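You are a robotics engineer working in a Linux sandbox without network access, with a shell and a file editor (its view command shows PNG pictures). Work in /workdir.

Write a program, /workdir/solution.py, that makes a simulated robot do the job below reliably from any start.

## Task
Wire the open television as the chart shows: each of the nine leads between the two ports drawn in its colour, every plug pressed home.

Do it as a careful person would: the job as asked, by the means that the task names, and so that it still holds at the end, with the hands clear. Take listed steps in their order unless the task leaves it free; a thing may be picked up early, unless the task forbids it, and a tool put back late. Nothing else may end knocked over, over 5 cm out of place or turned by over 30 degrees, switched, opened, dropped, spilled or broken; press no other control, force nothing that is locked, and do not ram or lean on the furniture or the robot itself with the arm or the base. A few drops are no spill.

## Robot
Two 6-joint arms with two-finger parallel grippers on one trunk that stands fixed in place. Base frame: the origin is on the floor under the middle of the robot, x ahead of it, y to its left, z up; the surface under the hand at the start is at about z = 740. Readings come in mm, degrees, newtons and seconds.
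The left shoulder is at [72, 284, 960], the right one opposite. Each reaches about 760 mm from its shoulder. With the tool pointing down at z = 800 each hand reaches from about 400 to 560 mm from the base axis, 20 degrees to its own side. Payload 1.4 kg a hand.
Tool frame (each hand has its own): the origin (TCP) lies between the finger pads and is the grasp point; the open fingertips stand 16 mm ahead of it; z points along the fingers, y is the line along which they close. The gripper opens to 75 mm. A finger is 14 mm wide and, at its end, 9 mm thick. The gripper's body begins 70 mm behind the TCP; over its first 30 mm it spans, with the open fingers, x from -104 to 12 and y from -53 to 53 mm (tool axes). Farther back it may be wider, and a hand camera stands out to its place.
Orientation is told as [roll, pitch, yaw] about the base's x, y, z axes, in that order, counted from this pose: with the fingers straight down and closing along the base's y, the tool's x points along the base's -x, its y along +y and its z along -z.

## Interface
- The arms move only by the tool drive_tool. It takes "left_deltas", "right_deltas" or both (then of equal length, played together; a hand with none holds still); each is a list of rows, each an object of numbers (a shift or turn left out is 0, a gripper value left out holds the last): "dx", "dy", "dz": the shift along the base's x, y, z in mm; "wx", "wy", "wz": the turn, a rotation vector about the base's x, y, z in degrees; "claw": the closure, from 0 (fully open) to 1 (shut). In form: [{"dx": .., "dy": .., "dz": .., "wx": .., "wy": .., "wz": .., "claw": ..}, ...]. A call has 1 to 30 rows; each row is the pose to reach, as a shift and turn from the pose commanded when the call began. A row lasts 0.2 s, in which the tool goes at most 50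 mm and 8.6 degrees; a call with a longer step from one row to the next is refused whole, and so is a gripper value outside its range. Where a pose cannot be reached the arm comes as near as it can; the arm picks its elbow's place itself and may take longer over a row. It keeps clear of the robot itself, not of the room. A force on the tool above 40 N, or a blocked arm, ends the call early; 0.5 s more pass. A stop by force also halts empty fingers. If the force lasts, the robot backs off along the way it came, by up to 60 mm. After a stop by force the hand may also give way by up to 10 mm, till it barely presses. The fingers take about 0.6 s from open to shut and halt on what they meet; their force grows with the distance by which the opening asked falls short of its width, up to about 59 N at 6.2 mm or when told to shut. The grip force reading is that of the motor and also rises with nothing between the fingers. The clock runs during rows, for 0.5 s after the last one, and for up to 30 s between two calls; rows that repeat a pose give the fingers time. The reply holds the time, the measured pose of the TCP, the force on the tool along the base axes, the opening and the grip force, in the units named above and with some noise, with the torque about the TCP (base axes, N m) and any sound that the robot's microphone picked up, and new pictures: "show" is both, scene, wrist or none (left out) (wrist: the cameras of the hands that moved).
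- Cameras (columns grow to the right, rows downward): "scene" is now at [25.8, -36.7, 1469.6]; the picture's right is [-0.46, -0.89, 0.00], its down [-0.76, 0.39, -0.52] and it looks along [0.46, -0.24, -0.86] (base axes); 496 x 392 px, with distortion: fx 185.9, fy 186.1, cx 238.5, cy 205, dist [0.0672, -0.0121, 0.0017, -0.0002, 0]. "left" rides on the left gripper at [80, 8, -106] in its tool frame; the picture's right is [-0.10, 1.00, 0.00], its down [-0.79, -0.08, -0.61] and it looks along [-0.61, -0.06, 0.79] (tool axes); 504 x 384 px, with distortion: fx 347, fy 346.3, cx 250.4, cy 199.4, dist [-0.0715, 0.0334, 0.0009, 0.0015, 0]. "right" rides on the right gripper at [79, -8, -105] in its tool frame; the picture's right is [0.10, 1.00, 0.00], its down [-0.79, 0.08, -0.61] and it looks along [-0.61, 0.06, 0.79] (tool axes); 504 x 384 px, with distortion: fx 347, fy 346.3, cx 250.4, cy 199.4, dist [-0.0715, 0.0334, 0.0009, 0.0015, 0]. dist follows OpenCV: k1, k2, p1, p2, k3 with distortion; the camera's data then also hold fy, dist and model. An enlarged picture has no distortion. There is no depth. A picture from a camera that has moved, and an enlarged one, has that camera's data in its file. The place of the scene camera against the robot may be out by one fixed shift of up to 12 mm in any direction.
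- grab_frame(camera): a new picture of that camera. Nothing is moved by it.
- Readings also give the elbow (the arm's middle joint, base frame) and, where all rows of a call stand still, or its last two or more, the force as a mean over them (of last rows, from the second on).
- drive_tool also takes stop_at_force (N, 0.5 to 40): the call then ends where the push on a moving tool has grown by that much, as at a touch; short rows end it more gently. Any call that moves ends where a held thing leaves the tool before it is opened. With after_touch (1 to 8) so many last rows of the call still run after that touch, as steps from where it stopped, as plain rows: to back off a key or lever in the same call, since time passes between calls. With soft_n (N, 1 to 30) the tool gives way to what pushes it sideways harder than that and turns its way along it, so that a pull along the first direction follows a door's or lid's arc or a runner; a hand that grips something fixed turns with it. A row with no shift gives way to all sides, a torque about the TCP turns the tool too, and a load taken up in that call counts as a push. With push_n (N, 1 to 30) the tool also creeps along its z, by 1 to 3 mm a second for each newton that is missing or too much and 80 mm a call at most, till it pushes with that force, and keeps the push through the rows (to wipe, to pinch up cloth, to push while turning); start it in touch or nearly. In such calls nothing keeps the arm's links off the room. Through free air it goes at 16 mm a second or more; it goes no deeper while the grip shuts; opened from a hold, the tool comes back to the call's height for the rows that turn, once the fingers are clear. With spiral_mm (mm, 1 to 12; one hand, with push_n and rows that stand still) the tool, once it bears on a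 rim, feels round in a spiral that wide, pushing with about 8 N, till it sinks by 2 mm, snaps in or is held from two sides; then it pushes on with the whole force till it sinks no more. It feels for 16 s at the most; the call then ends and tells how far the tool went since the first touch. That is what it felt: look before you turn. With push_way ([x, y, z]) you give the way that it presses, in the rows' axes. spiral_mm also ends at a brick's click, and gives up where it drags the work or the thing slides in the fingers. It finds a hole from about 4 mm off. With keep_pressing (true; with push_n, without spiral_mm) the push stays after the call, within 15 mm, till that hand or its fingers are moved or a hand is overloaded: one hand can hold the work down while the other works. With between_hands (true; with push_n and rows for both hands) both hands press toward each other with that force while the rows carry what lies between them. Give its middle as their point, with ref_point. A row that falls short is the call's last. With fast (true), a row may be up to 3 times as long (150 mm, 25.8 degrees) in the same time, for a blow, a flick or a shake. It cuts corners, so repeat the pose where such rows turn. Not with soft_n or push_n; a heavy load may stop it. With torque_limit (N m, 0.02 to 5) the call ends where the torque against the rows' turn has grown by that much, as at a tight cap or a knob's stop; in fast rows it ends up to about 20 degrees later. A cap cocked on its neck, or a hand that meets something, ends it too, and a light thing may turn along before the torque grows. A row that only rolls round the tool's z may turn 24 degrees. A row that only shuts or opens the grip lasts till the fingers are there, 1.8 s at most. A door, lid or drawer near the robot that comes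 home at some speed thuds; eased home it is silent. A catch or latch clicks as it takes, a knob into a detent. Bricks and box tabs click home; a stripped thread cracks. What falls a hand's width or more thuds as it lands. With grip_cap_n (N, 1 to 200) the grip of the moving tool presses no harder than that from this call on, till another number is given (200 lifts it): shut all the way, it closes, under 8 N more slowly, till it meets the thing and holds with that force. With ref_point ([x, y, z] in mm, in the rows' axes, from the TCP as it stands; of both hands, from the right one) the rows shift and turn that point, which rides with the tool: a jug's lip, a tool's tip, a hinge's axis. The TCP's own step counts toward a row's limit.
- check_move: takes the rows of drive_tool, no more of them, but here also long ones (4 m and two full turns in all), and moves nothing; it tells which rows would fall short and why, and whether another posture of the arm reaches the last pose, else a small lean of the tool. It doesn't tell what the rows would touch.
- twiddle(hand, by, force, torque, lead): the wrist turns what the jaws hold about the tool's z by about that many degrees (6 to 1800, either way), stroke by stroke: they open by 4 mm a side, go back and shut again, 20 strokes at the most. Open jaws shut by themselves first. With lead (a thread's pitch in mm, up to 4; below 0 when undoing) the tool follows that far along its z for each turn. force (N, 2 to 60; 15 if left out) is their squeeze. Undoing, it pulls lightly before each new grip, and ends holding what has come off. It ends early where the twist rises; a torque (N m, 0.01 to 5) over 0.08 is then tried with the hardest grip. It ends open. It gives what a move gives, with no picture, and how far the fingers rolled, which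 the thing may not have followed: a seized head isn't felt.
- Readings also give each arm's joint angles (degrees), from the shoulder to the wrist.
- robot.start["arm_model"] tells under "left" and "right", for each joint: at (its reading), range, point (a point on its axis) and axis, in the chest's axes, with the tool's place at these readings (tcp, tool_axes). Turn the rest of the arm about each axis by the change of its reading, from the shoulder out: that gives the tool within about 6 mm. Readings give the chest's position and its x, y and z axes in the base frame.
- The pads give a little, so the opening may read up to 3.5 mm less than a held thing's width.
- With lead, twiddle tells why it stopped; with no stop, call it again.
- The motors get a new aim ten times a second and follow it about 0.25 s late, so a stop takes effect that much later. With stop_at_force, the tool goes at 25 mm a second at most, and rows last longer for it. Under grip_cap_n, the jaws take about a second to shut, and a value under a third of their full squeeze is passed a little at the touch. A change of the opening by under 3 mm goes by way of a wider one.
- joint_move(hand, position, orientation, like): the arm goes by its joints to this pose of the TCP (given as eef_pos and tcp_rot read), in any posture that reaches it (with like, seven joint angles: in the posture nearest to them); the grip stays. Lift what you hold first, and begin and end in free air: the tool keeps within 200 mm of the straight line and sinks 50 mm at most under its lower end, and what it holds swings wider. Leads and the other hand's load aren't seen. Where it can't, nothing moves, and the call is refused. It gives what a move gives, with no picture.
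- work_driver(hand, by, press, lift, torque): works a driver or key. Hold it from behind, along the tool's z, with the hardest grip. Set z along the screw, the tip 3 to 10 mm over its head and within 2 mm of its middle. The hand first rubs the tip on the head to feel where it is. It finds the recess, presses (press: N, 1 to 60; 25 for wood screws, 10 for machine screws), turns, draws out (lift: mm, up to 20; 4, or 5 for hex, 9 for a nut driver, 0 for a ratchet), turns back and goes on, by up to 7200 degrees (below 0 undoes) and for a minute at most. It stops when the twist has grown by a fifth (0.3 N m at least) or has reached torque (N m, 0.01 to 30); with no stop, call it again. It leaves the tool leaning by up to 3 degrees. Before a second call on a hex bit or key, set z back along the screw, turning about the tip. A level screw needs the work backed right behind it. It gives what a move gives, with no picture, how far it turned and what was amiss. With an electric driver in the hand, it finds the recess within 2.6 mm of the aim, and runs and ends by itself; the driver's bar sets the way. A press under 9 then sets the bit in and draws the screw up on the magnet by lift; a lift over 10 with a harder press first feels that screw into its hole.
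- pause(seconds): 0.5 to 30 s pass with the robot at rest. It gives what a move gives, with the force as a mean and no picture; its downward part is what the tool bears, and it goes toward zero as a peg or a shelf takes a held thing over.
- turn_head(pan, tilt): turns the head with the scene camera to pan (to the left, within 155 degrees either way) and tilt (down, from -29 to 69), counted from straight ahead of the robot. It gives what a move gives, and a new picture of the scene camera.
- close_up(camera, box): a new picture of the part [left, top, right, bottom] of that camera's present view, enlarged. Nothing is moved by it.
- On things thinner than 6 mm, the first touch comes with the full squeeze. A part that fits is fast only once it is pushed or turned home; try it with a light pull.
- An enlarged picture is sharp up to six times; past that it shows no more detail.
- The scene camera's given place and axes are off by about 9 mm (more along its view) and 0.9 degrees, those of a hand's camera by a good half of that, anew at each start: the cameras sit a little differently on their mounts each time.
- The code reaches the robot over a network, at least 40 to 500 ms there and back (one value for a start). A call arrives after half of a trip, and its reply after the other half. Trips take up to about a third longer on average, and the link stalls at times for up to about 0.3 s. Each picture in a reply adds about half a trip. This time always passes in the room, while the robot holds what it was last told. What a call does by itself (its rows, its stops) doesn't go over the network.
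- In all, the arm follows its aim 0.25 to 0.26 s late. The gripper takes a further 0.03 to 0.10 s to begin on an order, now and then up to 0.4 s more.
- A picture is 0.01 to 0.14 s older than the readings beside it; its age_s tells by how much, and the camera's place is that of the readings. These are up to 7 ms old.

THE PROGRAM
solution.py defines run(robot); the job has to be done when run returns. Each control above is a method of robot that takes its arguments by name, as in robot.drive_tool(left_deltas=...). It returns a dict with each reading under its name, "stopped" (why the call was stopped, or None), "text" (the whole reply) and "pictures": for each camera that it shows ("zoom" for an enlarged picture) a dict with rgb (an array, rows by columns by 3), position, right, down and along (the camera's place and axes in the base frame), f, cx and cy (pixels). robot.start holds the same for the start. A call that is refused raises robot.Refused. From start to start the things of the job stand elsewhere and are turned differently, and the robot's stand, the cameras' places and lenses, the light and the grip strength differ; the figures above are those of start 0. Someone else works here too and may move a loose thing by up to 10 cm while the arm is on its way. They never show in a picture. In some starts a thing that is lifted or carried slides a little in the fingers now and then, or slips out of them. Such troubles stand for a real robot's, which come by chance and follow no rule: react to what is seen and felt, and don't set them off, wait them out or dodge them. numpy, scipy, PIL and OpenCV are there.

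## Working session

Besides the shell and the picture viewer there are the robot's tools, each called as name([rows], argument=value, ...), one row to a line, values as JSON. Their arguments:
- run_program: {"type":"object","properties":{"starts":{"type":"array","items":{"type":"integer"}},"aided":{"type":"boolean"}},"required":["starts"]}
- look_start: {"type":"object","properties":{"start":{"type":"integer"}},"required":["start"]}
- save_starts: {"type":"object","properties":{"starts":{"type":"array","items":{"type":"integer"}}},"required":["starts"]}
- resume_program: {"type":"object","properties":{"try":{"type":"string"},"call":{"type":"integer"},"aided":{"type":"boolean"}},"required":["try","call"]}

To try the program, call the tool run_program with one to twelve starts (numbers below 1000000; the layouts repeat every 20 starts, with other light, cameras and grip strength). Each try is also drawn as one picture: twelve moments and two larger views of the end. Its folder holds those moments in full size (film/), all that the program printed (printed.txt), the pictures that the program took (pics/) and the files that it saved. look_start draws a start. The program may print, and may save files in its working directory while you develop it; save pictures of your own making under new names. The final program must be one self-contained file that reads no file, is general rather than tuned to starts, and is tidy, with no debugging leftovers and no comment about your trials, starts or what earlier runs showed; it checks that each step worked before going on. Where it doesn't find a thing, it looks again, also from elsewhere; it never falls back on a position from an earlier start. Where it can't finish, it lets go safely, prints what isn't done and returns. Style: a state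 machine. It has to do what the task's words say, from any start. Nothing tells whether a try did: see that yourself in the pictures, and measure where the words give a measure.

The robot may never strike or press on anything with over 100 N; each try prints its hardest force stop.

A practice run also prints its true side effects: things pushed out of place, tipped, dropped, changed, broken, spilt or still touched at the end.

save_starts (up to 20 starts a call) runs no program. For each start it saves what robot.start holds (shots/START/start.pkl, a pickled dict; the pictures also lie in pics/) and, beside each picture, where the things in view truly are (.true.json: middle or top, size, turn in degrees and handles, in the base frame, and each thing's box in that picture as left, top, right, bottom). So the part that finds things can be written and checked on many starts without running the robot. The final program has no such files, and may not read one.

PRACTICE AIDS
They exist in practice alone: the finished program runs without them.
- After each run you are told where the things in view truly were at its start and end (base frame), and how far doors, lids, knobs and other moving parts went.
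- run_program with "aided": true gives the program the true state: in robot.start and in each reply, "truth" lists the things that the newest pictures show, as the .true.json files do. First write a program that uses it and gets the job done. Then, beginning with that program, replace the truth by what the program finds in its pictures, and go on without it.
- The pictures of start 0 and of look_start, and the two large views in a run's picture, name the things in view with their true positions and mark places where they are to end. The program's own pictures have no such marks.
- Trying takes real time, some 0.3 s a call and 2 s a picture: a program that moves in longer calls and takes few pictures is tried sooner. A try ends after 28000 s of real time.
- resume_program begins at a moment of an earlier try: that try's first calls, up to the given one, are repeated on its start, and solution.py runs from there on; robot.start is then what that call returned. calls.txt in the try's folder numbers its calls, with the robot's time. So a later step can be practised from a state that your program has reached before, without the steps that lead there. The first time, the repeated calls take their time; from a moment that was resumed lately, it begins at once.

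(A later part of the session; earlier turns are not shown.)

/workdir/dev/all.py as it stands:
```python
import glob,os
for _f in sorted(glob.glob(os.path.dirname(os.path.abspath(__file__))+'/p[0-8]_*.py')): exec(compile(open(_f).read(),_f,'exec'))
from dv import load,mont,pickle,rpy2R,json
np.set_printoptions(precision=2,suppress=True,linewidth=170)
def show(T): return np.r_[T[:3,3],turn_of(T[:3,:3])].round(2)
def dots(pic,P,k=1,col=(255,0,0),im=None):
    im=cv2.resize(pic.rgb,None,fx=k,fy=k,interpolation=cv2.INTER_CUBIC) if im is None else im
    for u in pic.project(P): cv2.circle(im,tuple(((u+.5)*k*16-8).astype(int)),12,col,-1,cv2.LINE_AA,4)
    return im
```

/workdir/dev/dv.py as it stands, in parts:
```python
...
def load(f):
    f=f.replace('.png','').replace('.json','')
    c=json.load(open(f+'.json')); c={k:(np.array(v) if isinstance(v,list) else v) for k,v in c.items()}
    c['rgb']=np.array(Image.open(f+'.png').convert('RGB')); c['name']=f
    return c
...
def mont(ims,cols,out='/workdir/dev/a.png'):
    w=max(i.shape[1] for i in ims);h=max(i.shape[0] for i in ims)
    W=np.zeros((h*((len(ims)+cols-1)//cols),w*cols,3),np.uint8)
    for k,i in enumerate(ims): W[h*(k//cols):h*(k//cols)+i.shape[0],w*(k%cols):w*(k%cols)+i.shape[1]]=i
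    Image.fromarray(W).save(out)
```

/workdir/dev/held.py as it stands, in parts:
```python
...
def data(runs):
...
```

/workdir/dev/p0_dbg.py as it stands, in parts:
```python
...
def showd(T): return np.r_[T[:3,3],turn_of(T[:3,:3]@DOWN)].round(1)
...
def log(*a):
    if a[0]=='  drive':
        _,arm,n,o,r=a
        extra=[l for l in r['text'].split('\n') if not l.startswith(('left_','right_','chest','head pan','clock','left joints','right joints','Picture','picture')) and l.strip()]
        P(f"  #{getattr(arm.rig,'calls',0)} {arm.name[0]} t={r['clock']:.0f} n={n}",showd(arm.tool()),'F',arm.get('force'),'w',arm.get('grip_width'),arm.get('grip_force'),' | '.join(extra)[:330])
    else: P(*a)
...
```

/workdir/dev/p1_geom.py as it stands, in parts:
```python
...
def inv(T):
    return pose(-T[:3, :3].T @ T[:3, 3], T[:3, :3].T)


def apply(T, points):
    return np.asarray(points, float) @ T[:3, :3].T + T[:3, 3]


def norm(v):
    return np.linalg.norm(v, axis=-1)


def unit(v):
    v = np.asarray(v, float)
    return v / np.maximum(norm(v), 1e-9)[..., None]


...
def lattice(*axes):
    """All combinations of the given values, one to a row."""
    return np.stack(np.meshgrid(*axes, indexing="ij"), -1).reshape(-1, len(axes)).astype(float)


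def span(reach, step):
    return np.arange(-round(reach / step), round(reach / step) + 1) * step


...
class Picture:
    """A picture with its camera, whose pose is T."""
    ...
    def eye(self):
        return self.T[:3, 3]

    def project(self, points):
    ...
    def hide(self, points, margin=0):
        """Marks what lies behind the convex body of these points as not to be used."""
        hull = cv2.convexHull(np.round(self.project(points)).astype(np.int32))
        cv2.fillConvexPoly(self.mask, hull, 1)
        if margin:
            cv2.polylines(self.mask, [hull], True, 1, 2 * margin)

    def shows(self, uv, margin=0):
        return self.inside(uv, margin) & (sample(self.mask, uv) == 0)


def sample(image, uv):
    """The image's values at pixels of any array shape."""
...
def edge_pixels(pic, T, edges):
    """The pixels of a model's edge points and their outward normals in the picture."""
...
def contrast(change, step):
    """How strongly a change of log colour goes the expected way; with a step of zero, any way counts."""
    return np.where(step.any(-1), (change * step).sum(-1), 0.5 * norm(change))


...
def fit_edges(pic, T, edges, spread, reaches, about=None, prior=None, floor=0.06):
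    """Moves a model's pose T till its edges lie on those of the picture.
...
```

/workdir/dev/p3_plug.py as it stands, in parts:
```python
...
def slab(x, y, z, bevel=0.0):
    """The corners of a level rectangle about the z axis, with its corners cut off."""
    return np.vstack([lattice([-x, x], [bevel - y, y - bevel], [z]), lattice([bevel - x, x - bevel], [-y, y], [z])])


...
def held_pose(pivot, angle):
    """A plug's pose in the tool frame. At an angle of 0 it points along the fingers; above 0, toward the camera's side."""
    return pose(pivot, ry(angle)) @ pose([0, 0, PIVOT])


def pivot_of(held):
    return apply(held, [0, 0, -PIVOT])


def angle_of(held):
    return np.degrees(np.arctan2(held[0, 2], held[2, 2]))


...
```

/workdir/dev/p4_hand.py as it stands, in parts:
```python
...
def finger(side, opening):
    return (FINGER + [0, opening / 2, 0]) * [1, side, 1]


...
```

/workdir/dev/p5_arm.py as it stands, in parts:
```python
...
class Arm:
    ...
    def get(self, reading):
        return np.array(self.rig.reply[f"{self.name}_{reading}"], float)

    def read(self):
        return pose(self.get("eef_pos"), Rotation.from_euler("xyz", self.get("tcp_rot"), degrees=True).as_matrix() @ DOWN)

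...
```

View /workdir/dev/a.png

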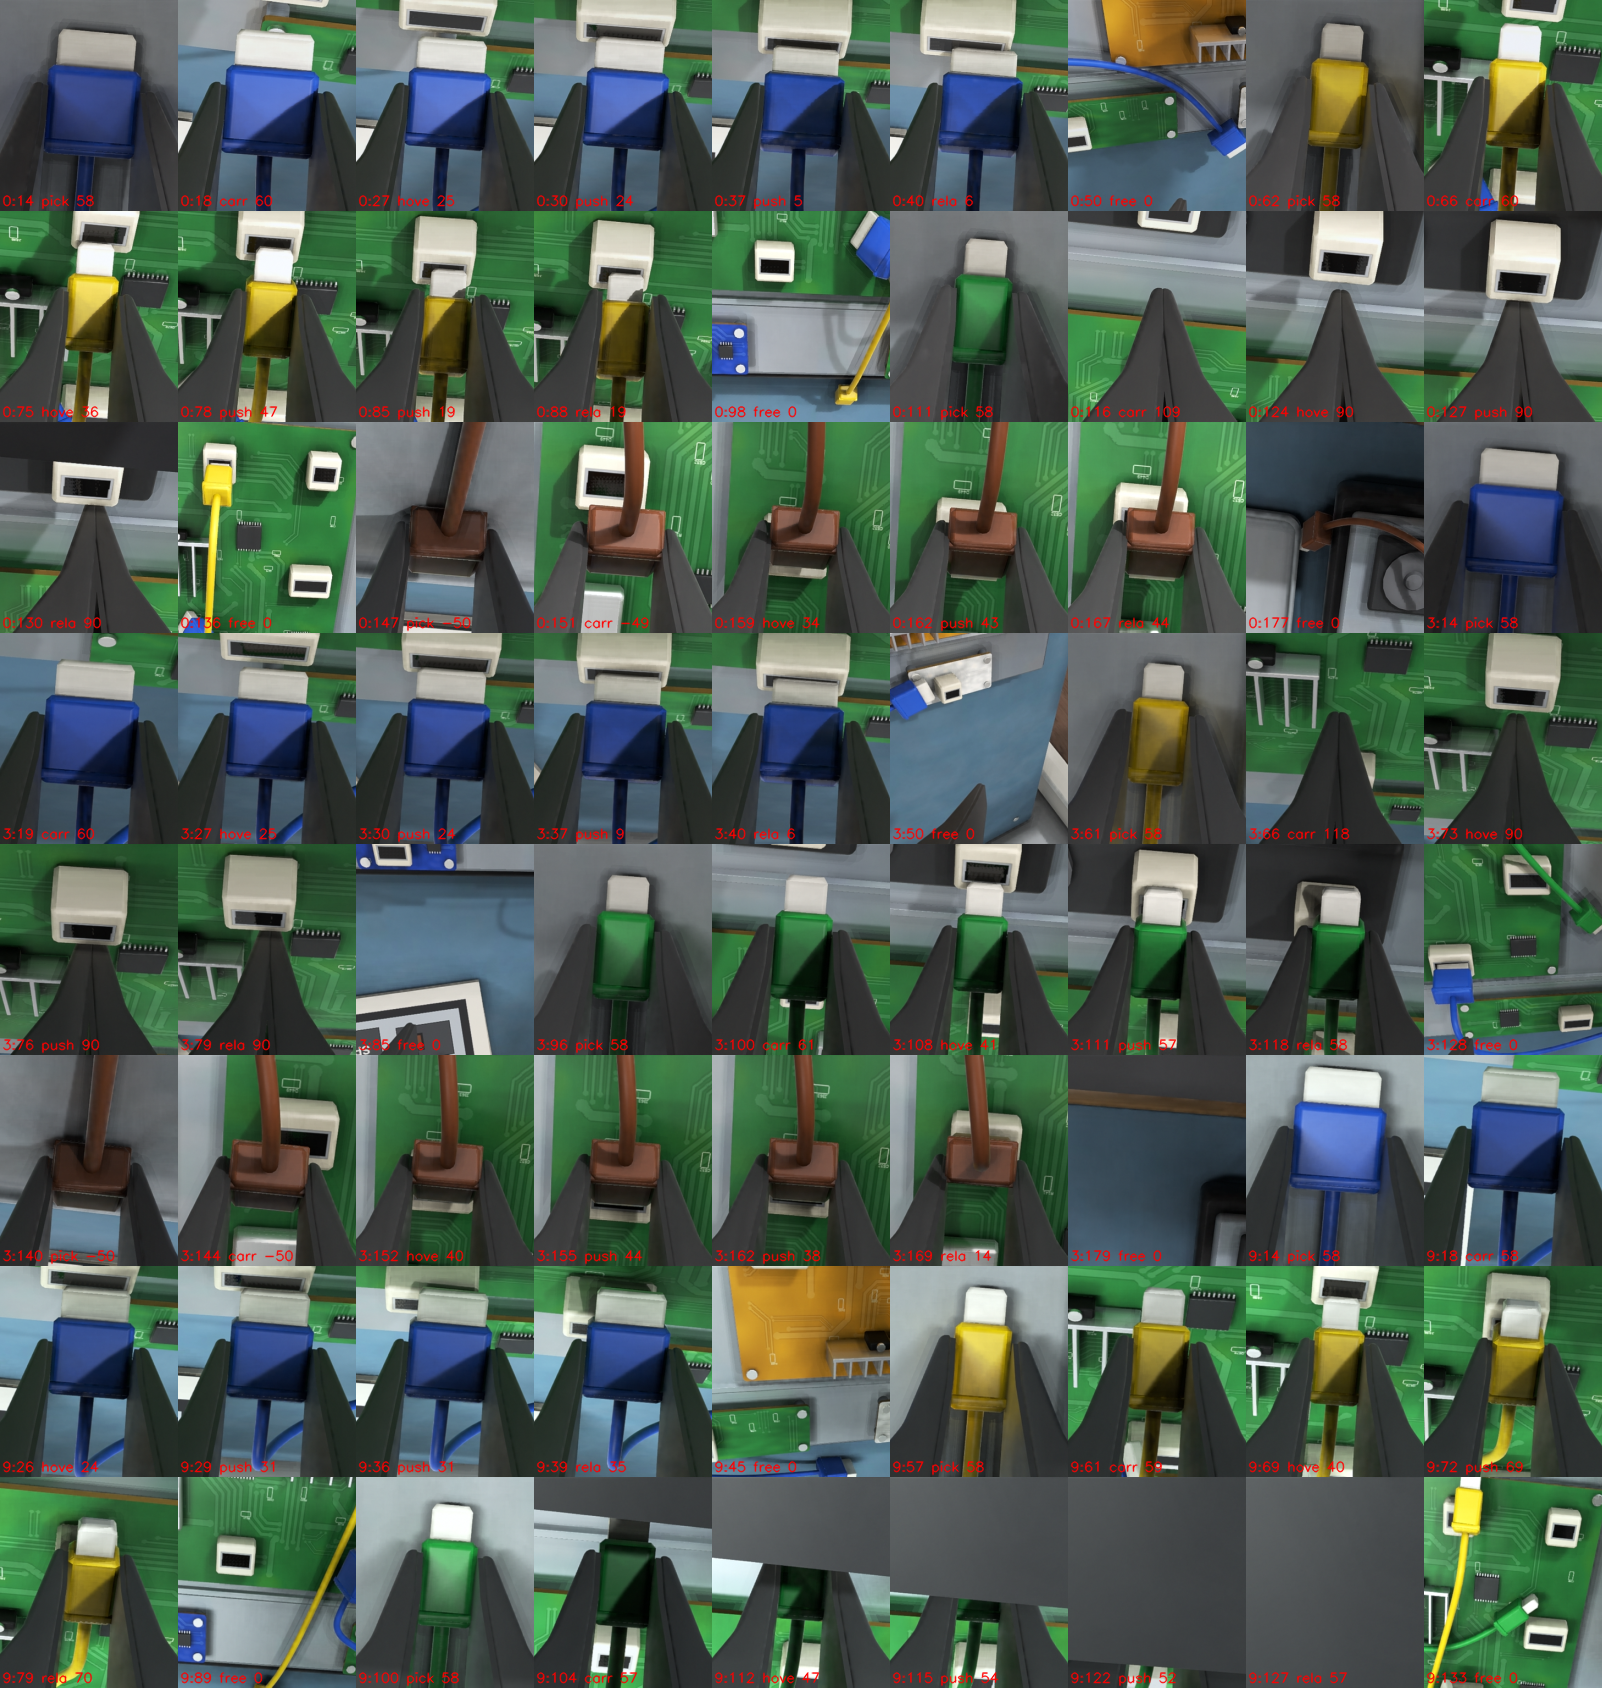

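```bash
cd /workdir/dev; cat dv.py | head -30; python - <<'E'
from all import *
ims=[]
for r,ns in (('030_start0',(18,37,66,85,151,)),('030_start3',(100,169,40)),('030_start9',(72,))):
    for d in pickle.load(open(f'../runs/{r}/data.pkl','rb')):
        if d['n'] in ns:
            print(r,d['n'],d['f'],d['truth'],showd(d['tool']),angle_of(d['H']),d['opening'])
            ims.append(cv2.resize(d['rgb'][:,100:404],None,fx=1.5,fy=1.5,interpolation=cv2.INTER_CUBIC))
mont(ims,3)
E
```

```text
from lib import *
import json,glob
from PIL import Image
def load(f):
    f=f.replace('.png','').replace('.json','')
    c=json.load(open(f+'.json')); c={k:(np.array(v) if isinstance(v,list) else v) for k,v in c.items()}
    c['rgb']=np.array(Image.open(f+'.png').convert('RGB')); c['name']=f
    return c
def rays(c,uv):
    uv=np.asarray(uv,float).reshape(-1,2)
    xy=(uv-[c['cx'],c['cy']])/[c['f'],c.get('fy',c['f'])]
    if 'dist' in c: xy=cv2.undistortPointsIter(xy[:,None],np.eye(3),np.array(c['dist'],float),None,None,(3,30,1e-8))[:,0]
    return xy[:,:1]*c['right']+xy[:,1:]*c['down']+c['along']
def onz(c,uv,z):
    d=rays(c,uv); return c['position']+d*((z-c['position'][2])/d[:,2:])
def mont(ims,cols,out='/workdir/dev/a.png'):
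    w=max(i.shape[1] for i in ims);h=max(i.shape[0] for i in ims)
    W=np.zeros((h*((len(ims)+cols-1)//cols),w*cols,3),np.uint8)
    for k,i in enumerate(ims): W[h*(k//cols):h*(k//cols)+i.shape[0],w*(k%cols):w*(k%cols)+i.shape[1]]=i
    Image.fromarray(W).save(out)
030_start0 18 [1461.8 1461.8] ([416.0, 39.0, 815.0], -88.0, 26) [154.2  56.4  44.   -0.7 -34.3   1.8] 58.07432062986056 17.3
030_start0 37 [1289.4 1289.4] None [156.1  58.2  28.8   0.2 -36.8  -1.2] 60.401690678599444 17.4
030_start0 66 [1463.2 1463.2] ([319.0, 30.0, 814.0], -89.0, 36) [ 58.7  49.2  45.3  -1.2 -23.9   0.1] 57.1296706908638 11.0
030_start0 85 [1289.4 1289.4] None [ 61.8  53.3  25.8   0.1 -27.3  -1.2] 59.92177116463537 11.0
030_start0 151 [1428.8 1428.8] ([364.0, -52.0, 822.0], -89.0, 35) [113.  -34.4  50.5  -0.2  14.    0.1] -49.76804820237217 13.8
030_start3 40 [1112.9 1112.9] None [155.7  59.1  27.7   0.2 -35.3   0.3] 59.90723201148657 17.8
030_start3 100 [1264.8 1264.8] ([258.0, 36.0, 824.0], -90.0, 43) [ -9.4   2.2  54.3   0.4 -18.3   0.3] 57.62332442900879 10.8
030_start3 169 [1093.7 1093.7] None [109.6 -37.1  26.7  -0.   11.4  -0. ] -49.782245724221575 14.1
030_start9 72 [1209.4 1209.4] None [ 68.4  52.5  20.6  -0.1 -20.2  -0.2] 58.58483847718255 10.9
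```

View /workdir/dev/a.png

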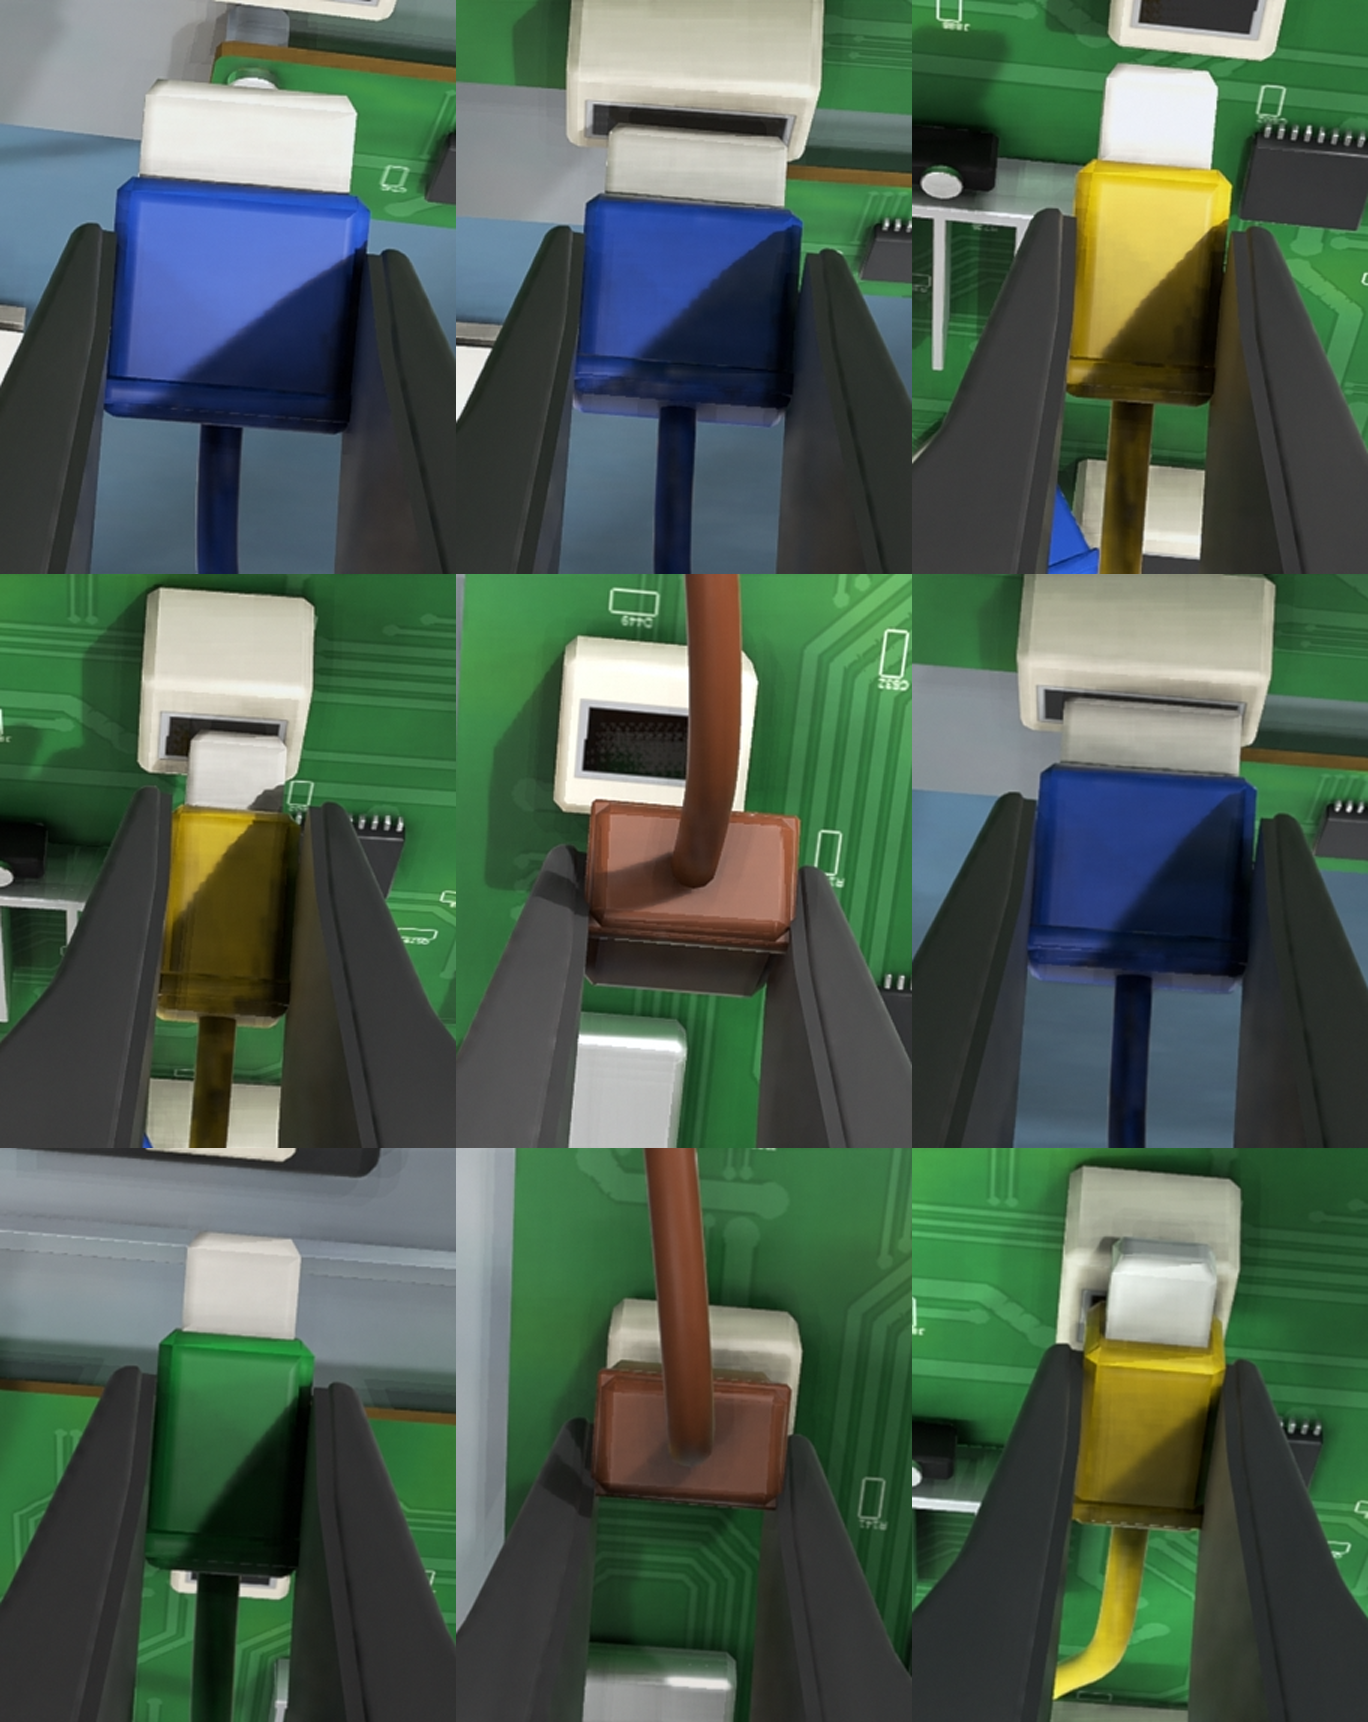

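```bash
cd /workdir/dev; cat > hd.py <<'E'
from all import *
import glob
def mk(d):
    T=d['tool']@d['mount']
    return Picture(dict(rgb=d['rgb'],position=T[:3,3],right=T[:3,0],down=T[:3,1],along=T[:3,2],f=d['f'][0],cx=d['c'][0],cy=d['c'][1]))
def labelled(runs):
    out=[]
    for r in runs:
        for f in sorted(glob.glob(f'../runs/{r}*/data.pkl')):
            for d in pickle.load(open(f,'rb')):
                if 'tool' not in d or d['tag'] in('free','lying') or d.get('opening',0)<8 or d['opening']>d['w']+1.5: continue
                tilt=d['truth'][2] if d.get('truth') else (d.get('alpha') if d['tag'] in('hover','push','relax') else None)
                if tilt is None: continue
                d['run']=f.split('/')[2];d['tilt']=tilt
                T=d['tool'];d['lean']=np.degrees(np.arctan2(-T[0,2],-T[2,2]));out.append(d)
    return out
if __name__=='__main__':
    D=labelled(['02','030'])
    import collections
    for r in sorted({d['run'] for d in D}):
        print(r,[(d['col'][:2],int(d['tilt']),int(d['lean'])) for d in D if d['run']==r][::3][:24])
E
python hd.py | cut -c1-420; python - <<'E'
import json,glob,collections
c=collections.Counter()
for f in glob.glob('/workdir/shots/*/pics/*.true.json'):
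    t=json.load(open(f)); t=t if isinstance(t,list) else t.get('things',t)
    for x in t: c[x['name']]+=1
print(c)
E
```

```text
Counter({'blue plug': 120, 'brown plug': 120, 'green plug': 120, 'white plug': 120, 'yellow plug': 111, 'yellow lead': 60, 'blue lead': 60, 'brown lead': 60, 'green lead': 60, 'white lead': 60, 'pink lead': 60, 'pink plug': 9})Traceback (most recent call last):
  File "/workdir/dev/hd.py", line 18, in <module>
    D=labelled(['02','030'])
  File "/workdir/dev/hd.py", line 11, in labelled
    if 'tool' not in d or d['tag'] in('free','lying') or d.get('opening',0)<8 or d['opening']>d['w']+1.5: continue
                          ~^^^^^^^
KeyError: 'tag'
```

```bash
cd /workdir/dev; sed -i "s/if 'tool' not in d or d\['tag'\] in/if 'tool' not in d or 'mount' not in d or 'w' not in d or d.get('tag','') in/; s/if d\['tag'\] in('hover'/if d.get('tag') in('hover'/" hd.py; python hd.py | cut -c1-400
```

```text
Traceback (most recent call last):
  File "/workdir/dev/hd.py", line 18, in <module>
    D=labelled(['02','030'])
  File "/workdir/dev/hd.py", line 12, in labelled
    tilt=d['truth'][2] if d.get('truth') else (d.get('alpha') if d.get('tag') in('hover','push','relax') else None)
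         ~~~~~~~~~~^^^
IndexError: list index out of range
```

```bash
cd /workdir/dev; python - <<'E'
import pickle,glob
for r in ('019_start0','020_start11','021_start11','022_start11','023_start11','024_start11','025_start0','028_start0','029_start3'):
    d=pickle.load(open(f'../runs/{r}/data.pkl','rb'))[1]
    print(r,list(d.keys()),d.get('truth'))
E
```

```text
019_start0 ['n', 'col', 'w', 'mount', 'tool', 'truth', 'opening', 'rgb', 'f', 'c'] [([341.0, 38.0, 806.0], -89.0, 46), ([409.0, -134.0, 768.0], 176.0, 48)]
020_start11 ['n', 'col', 'w', 'mount', 'tool', 'truth', 'opening', 'rgb', 'f', 'c'] [([289.0, -212.0, 748.0], -97.0, 90)]
021_start11 ['n', 'col', 'w', 'mount', 'tool', 'truth', 'opening', 'rgb', 'f', 'c'] [([394.0, 10.0, 806.0], -91.0, 47)]Traceback (most recent call last):
  File "<stdin>", line 4, in <module>
AttributeError: 'tuple' object has no attribute 'keys'
```

```bash
cd /workdir/dev; sed -i "s/D=labelled(\['02','030'\])/D=labelled(['024','025','028','029','030'])/" hd.py; python hd.py | cut -c1-300; python - <<'E'
from hd import *
D=labelled(['024','025','028','029','030']);print(len(D))
ims=[]
for d in D:
    if d['col']=='yellow' and d['run'] in('030_start0',) and d['n'] in (66,85) or d['run']=='030_start9' and d['n']==72 or d['run']=='030_start0' and d['n']==37:
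        p=mk(d);u=p.project(apply(d['tool']@d['H'],[0,0,-6])).astype(int)
        y=max(u[1]-70,0);ims.append(cv2.resize(d['rgb'][y:y+170,u[0]-95:u[0]+95],None,fx=4,fy=4,interpolation=cv2.INTER_CUBIC))
mont(ims,2)
E
```

```text
024_start11 [('ye', 90, 25), ('ye', 54, -11), ('ye', 53, -12), ('ye', 51, -13), ('ye', 55, -10), ('bl', 76, -11), ('bl', 74, -13), ('bl', 73, -14), ('bl', 71, -16), ('bl', 71, -16)]
025_start0 [('ye', 90, 25), ('ye', 54, -11), ('ye', 41, -12), ('bl', 90, 15), ('bl', 49, -14), ('bl', 18, -13), ('bl', 14, -16), ('br', 75, -6), ('br', 75, -6), ('br', 73, -7), ('br', 74, -5)]
028_start0 [('ye', 90, 25), ('ye', 22, -15), ('ye', 19, -8)]
028_start11 [('ye', 90, 25), ('ye', 61, -20), ('ye', 61, -19)]
028_start13 [('pi', 54, -7)]
028_start17 [('gr', 90, 25), ('gr', 90, -25), ('gr', 90, -24)]
028_start2 [('gr', 90, 25), ('gr', 62, -20), ('gr', 61, -20)]
028_start3 [('bl', 90, -35), ('bl', 78, -25), ('bl', 79, -25)]
028_start4 [('pu', -32, 8)]
028_start7 [('or', 40, -17)]
028_start9 [('wh', 90, 25), ('wh', 19, -19), ('wh', 0, -17)]
029_start0 [('ye', 90, 30), ('ye', 10, -13), ('ye', 22, 3)]
029_start11 [('ye', 90, -39), ('ye', 65, -14), ('ye', 41, 8), ('ye', 64, -13), ('ye', 41, 8)]
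029_start12 [('br', 90, 32)]
029_start13 [('wh', 90, -38), ('wh', 29, -24), ('wh', 13, -1), ('wh', 13, -23)]
029_start2 [('gr', 90, 32), ('gr', 62, -24)]
029_start3 [('bl', 90, -39), ('bl', 77, -25), ('bl', 78, -24), ('bl', 80, -26), ('bl', 80, -26)]
029_start4 [('br', 90, -39), ('br', 86, -25), ('br', 51, 9), ('br', 84, -24), ('br', 51, 9)]
029_start5 [('wh', 90, 30), ('wh', 49, -25), ('wh', 55, -25), ('wh', 81, -25), ('wh', 84, -24)]
029_start7 [('gr', 90, -38), ('gr', 75, -25), ('gr', 66, -16), ('gr', 83, -33), ('gr', 55, -5)]
029_start9 [('bl', 90, 31), ('bl', 13, -25), ('bl', 16, -5)]
030_start0 [('bl', 90, 32), ('bl', 24, -36), ('ye', 90, 32), ('ye', 47, -26), ('gr', 90, 32), ('br', 34, 15)]
030_start11 [('bl', 90, 32), ('bl', 23, -36), ('ye', 90, 31), ('ye', 21, -36), ('gr', 35, -23), ('gr', 30, -28), ('br', 45, 6), ('br', 48, 9)]
030_start12 [('bl', 90, 32), ('bl', 57, -36), ('ye', 90, 31), ('ye', 28, -29), ('gr', 36, -20), ('gr', 40, -23), ('br', 42, 9), ('br', 38, 14)]
030_start2 [('bl', 90, 32), ('bl', 26, -36), ('ye', 90, 32), ('ye', 14, -36), ('gr', 37, -19), ('gr', 36, -20), ('br', 42, 10)]
030_start3 [('bl', 90, 31), ('bl', 24, -35), ('ye', 90, 31), ('gr', 41, -20), ('br', 90, -40), ('br', 44, 11)]
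030_start9 [('bl', 90, 32), ('bl', 31, -37), ('ye', 90, 32), ('ye', 69, -20), ('gr', 47, -9), ('gr', 52, -12)]
341
```

View /workdir/dev/a.png

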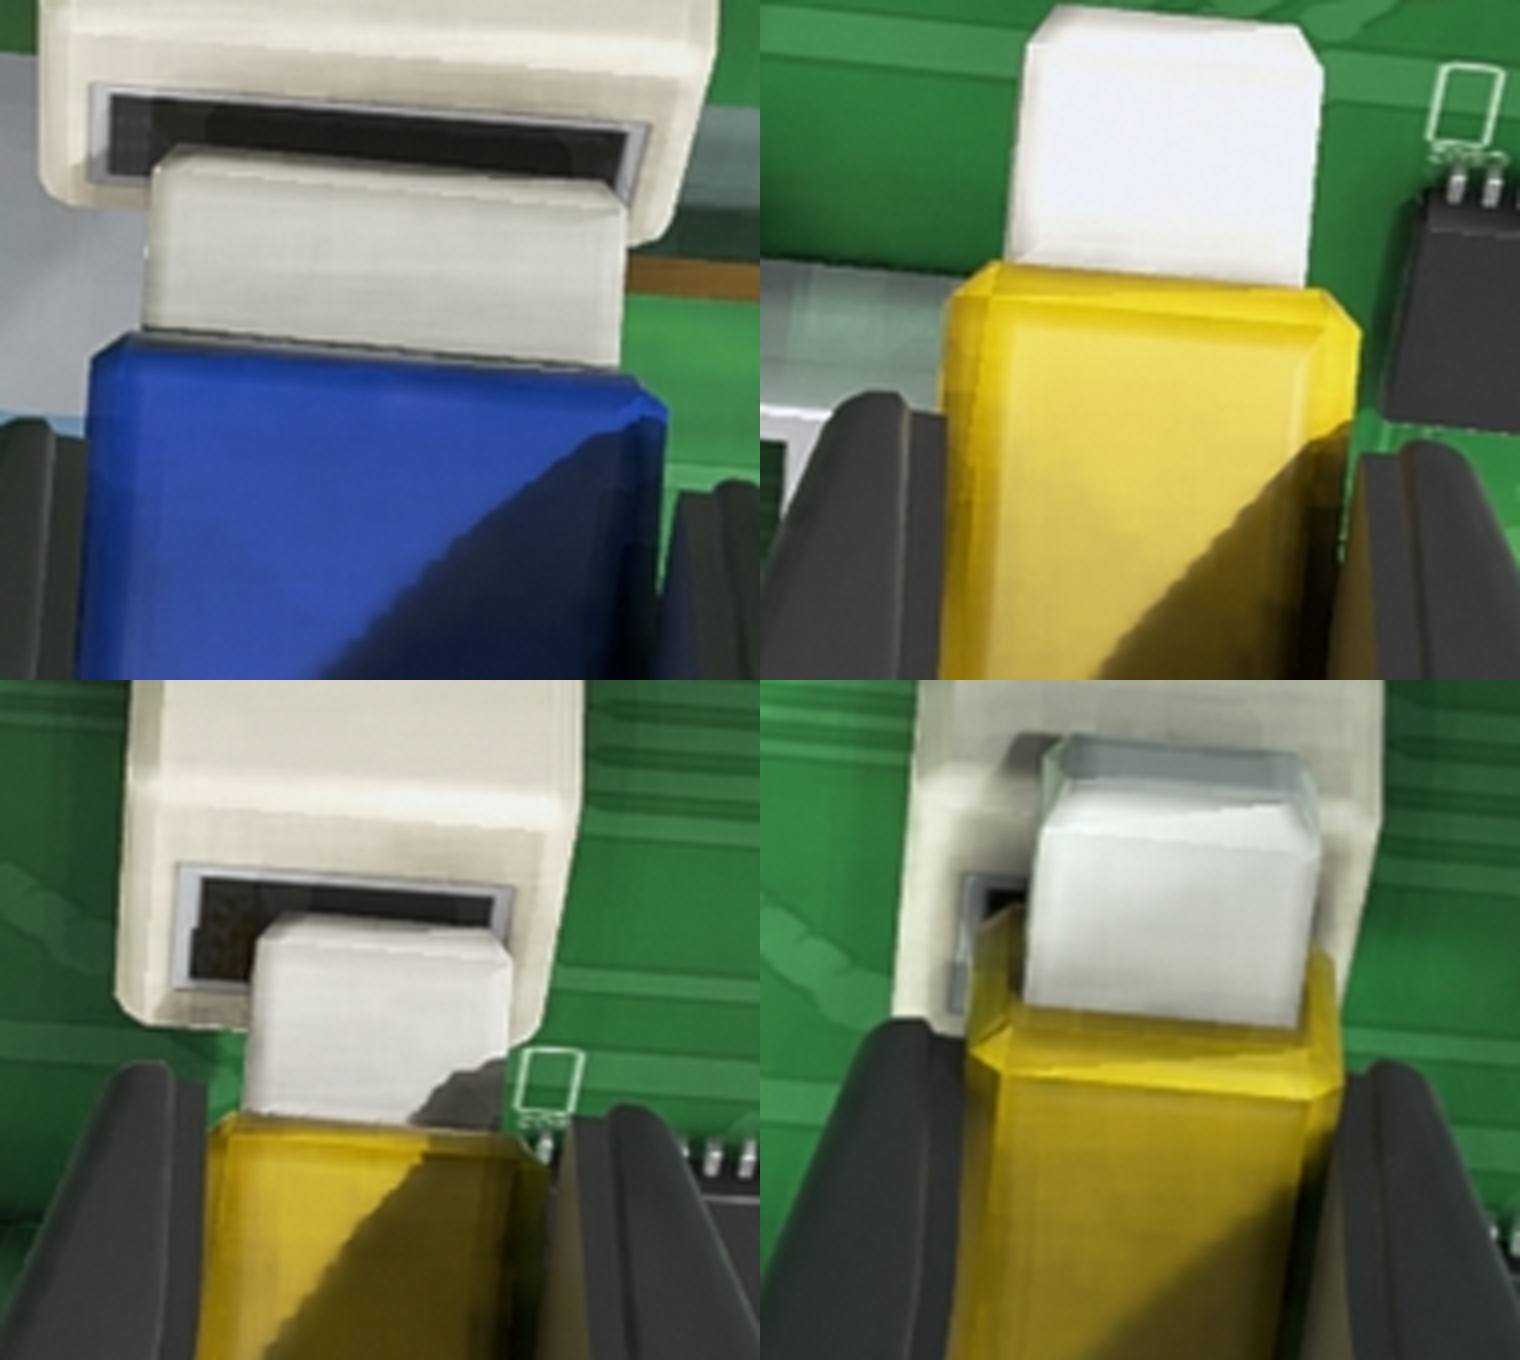

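```bash
cd /workdir/dev; cp p3_plug.py old_p3.py; cat > np3.py <<'E'
from functools import lru_cache
from scipy.spatial import ConvexHull
DIM=dict(t=4.5,b=0.8,bz=0.8,sh=7.5,L=24.2,c=0.35,c0=21.8,c1=23.6,tt=2.32,tw=1.28,tc=0.85,tz=1.35,dw=0.0)
def plug_parts(width):
    D=DIM;x, y = D['t'], width / 2+D['dw'];b=D['b']
    body = np.vstack([slab(x - b, y - b, -D['sh']), slab(x, y, -D['sh']-D['bz'], b), slab(x, y, -D['L']+D['bz'], b), slab(x - b, y - b, -D['L'])])
    collar = np.vstack([slab(x + D['c'], y + D['c'], -D['c0'], 0.3), slab(x + D['c'], y + D['c'], -D['c1'], 0.3)])
    tongue = np.vstack([slab(D['tt'], y - D['tw'], -D['sh']), slab(D['tt'], y - D['tw'], -D['tz']), slab(D['tt']-D['tc'], y - D['tw']-D['tc'], 0)])
    return body, collar, tongue


@lru_cache
def plug_model(width, gap):
    """Points on a plug's edges, with the tangent and the normals of the two faces that meet there; and its parts' faces."""
    rows, solids = [], []
    for part in plug_parts(width):
        hull = ConvexHull(np.unique(part, axis=0))
        solids.append(np.unique(hull.equations.round(4), axis=0))
        for k, (corners, neighbours) in enumerate(zip(hull.simplices, hull.neighbors)):
            for j, other in enumerate(neighbours):
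                first, second = hull.equations[[k, other], :3]
                if k < other and first @ second < 0.999:
                    a, b = hull.points[np.delete(corners, j)]
                    count = int(norm(b - a) / gap + 0.2)
                    rows += [np.r_[a + (b - a) * (i + 0.5) / count, unit(b - a), first, second] for i in range(count)]
    return np.array(rows), solids


def blocked(points, eye, faces):
    """Whether the line from each point to the eye passes through a convex solid."""
    start, rate = points @ faces[:, :3].T + faces[:, 3] + 0.03, (eye - points) @ faces[:, :3].T
    cross = -start / np.where(abs(rate) < 1e-9, 1e-9, rate)
    return np.where(rate < 0, cross, 0).max(1).clip(0) < np.where(rate >= 0, cross, 1).min(1)


def plug_edges(eye, width, gap=1.0):
    """A plug's outline as seen from a point of its own frame."""
    rows, solids = plug_model(width, gap)
    points, along, first, second = np.split(rows, 4, 1)
    sight = eye - points
    rim = ((sight * first).sum(1) > 0) != ((sight * second).sum(1) > 0)
    root = (points[:, 2] == -DIM['sh']) & (abs(points[:, 0]) <= DIM['tt']) & (abs(points[:, 1]) < width / 2 - 1.1)
    rows = rows[np.where(root, (eye[2] > -DIM['sh']) & rim, rim)]
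    points, along, first, second = np.split(rows, 4, 1)
    seen = ~np.any([blocked(points, eye, faces) for faces in solids], 0)
    inner = np.any([blocked(points, 2 * points - eye, faces) for faces in solids[:2]], 0) & (points[:, 2] < -DIM['sh'] - 0.01)
    by_cable = (points[:, 2] < -21) & (abs(points[:, 1]) < 2.2)
    out = unit(np.cross(along, eye - points))
    out *= np.sign((out * (first + second)).sum(1))[:, None]
    return np.c_[points, along, out, np.zeros_like(out)][seen & ~inner & ~by_cable]


def tone_step(image, uv, normal, gap):
    step = norm(sample(image, uv - gap * normal) - sample(image, uv + gap * normal))
    return step / (step + 0.2)
E
cat > t1.py <<'E'
from hd import *
exec(open('np3.py').read())
from scipy.optimize import minimize
D=labelled(['024','025','028','029','030'])
def guess_alpha(d):
    a=angle_of(d['H']) if d.get('H') is not None else 60
    return min([d['tilt']-d['lean'],-d['tilt']-d['lean']],key=lambda v:abs(v-a))
def search(d,p,angles,pivot):
    tool=d['tool'];eye=apply(inv(tool),p.eye);ray=unit((pivot-eye)*[1,0,1]);across=np.array([ray[2],0,-ray[0]])
    res=[]
    for blur,gap,S in ((2.0,3,(span(7,.3),span(12,4),span(.6,.3))),):
        im=cv2.GaussianBlur(p.log,(0,0),blur)
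        g=lattice(*S);sh=g[:,:1]*across+g[:,1:2]*ray+g[:,2:]*[0,1,0]
        for a in angles:
            H=held_pose(pivot,a);T=tool@H;E=plug_edges(apply(inv(T),p.eye),d['w'],1.5)
            n=edge_pixels(p,T,E)[1];uv=p.project(apply(T,E[:,:3])+(sh@tool[:3,:3].T)[:,None])
            s=tone_step(im,uv,n,gap);tr=abs(E[:,4])>.9
            s=(s[:,tr].mean(1)+s[:,~tr].mean(1))/2
            res.append((s.max(),a,pivot+sh[s.argmax()]))
    return max(res,key=lambda r:r[0])
if __name__=='__main__':
    ims=[];import time
    for d in D[::7][:48]:
        p=mk(d);a=guess_alpha(d);t=time.time()
        s,a,pv=search(d,p,[a],np.array([-2,0,14.]))
        T=d['tool']@held_pose(pv,a)
        for r in (4,2,2):
            E=plug_edges(apply(inv(T),p.eye),d['w'],.7);T,share,_=fit_edges(p,T,E,(3,1,3,1,.1,1),[r],(0,0,-12),floor=.04)
        im=dots(p,apply(T,E[:,:3]),col=(255,0,255));im=cv2.resize(im[:,100:404],None,fx=.66,fy=.66,interpolation=cv2.INTER_AREA)
        cv2.putText(im,f"{a:.0f} {share:.2f} {pivot_of(inv(d['tool'])@T).round(1)}",(2,245),0,0.38,(255,255,0),1,cv2.LINE_AA);ims.append(im)
    print(time.time()-t);mont(ims,8)
E
python t1.py
```

```text
0.04550933837890625
```

View /workdir/dev/a.png

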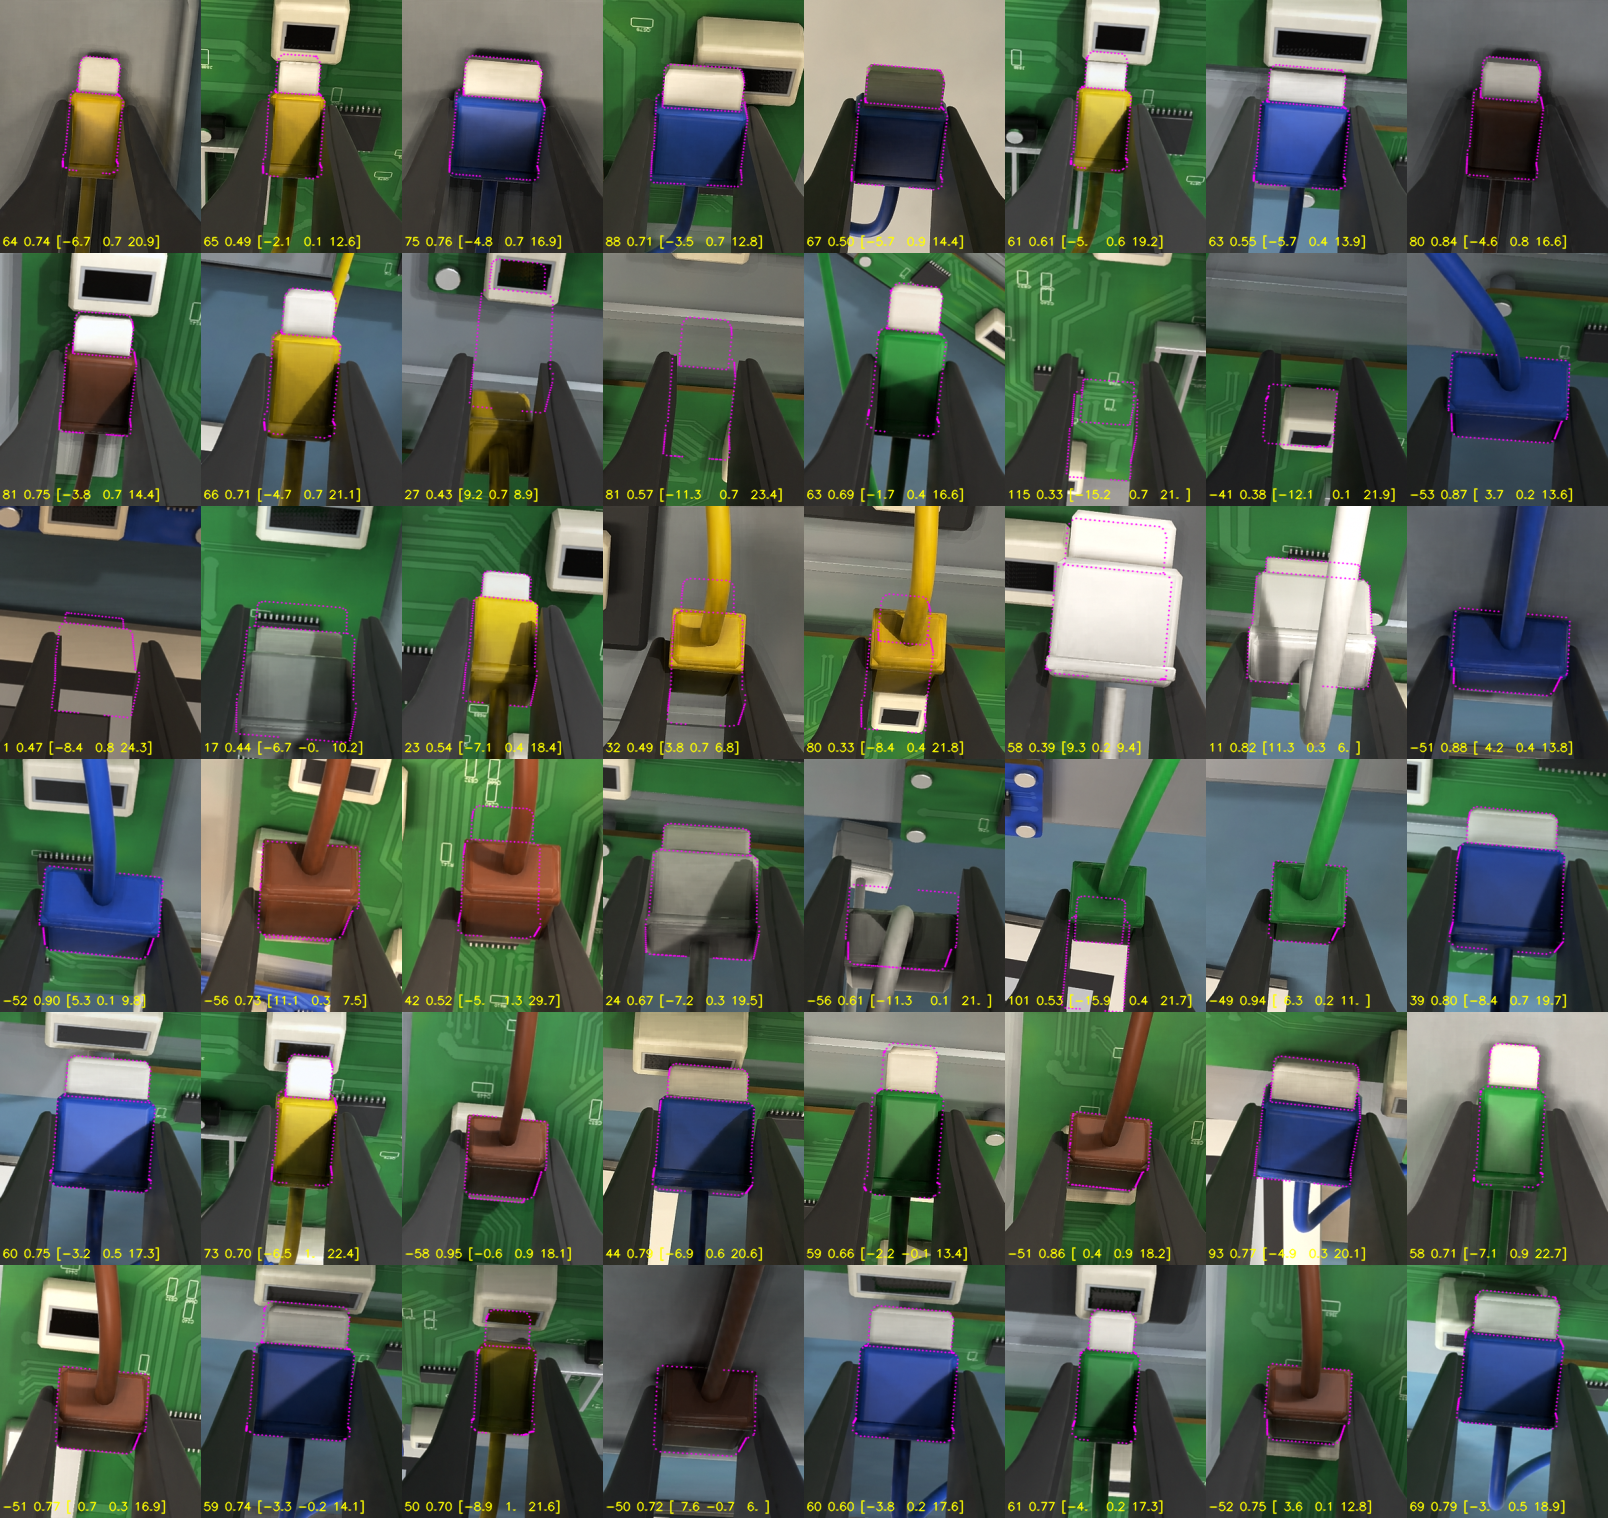

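```bash
cd /workdir/dev; cat >> np3.py <<'E'


def seek_edges(pic, uv, normal, step, reach):
    """Looks along each normal for the expected colour step. Gives the offset in pixels and the step's strength."""
    offsets = np.arange(-reach - 2, reach + 3.0)
    side = normal[:, None, ::-1] * [1, -1]
    line = uv[:, None] + offsets[None, :, None] * normal[:, None]
    colours = sum(sample(pic.tone, line + k * side) for k in (-1, 0, 1)) / 3
    slope = contrast(np.log(colours[:, :-2] / colours[:, 2:]), step[:, None])
    plain = contrast(colours[:, :-2] - colours[:, 2:], step[:, None] * 0)
    near = 1 - 0.5 * (offsets[2:-2] / (reach + 1)) ** 2
    peak = (plain[:, 1:-1] >= plain[:, :-2]) & (plain[:, 1:-1] >= plain[:, 2:])
    best = (np.where(peak, np.sqrt(np.maximum(slope[:, 1:-1], 0)), 0) * near).argmax(1)
    rows = np.arange(len(uv))
    a, b, c = plain[rows, best], plain[rows, best + 1], plain[rows, best + 2]
    fine = np.clip(0.5 * (a - c) / np.minimum(a - 2 * b + c, -1e-6), -0.5, 0.5)
    return offsets[best + 2] + fine, np.where(peak[rows, best], slope[rows, best + 1], 0)
E
cat > t2.py <<'E'
from t1 import *
import all as A
A.seek_edges=seek_edges
def mk2(d):
    p=mk(d);p.tone=np.exp(p.log)
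    for side in (-1,1): p.hide(apply(d['tool'],finger(side,d['w']+.4)),2)
    return p
def fit(d,p,a,free=.3):
    s,a,pv=search(d,p,[a],np.array([-2,0,14.]));T0=T=d['tool']@held_pose(pv,a)
    for r in (4,3,2,2):
        E=plug_edges(apply(inv(T),p.eye),d['w'],.6);T,share,_=fit_edges(p,T,E,(5,1,5,1,free,1),[r],(0,0,-12),prior=T0,floor=.04)
    return T,share,E
if __name__=='__main__':
    out=[]
    for d in D:
        p=mk2(d);T,share,E=max([fit(d,p,a) for a in (d['tilt']-d['lean'],-d['tilt']-d['lean']) if -70<a<100] or [(0,0,0)],key=lambda r:r[1])
        if share>.62: d['fit']=T;d['share']=share;out.append(d)
    print(len(out));pickle.dump(out,open('cal.pkl','wb'))
    ims=[]
    for d in sorted(out,key=lambda d:angle_of(inv(d['tool'])@d['fit']))[::len(out)//12][:12]:
        p=mk2(d);T=d['fit'];E=plug_edges(apply(inv(T),p.eye),d['w'],.6);E=E[p.shows(p.project(apply(T,E[:,:3])))]
        im=dots(p,apply(T,E[:,:3]),2,col=(255,0,255));u=(2*p.project(apply(T,[0,0,-13]))).astype(int);x=max(u[0]-215,0);y=max(u[1]-280,0);im=im[y:y+560,x:x+430].copy()
        cv2.putText(im,f"{angle_of(inv(d['tool'])@T):.0f} {d['share']:.2f} {pivot_of(inv(d['tool'])@T).round(1)}",(2,20),0,0.6,(255,0,0),1,cv2.LINE_AA);ims.append(im)
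    mont(ims,4)
E
python t2.py
```

```text
280
```

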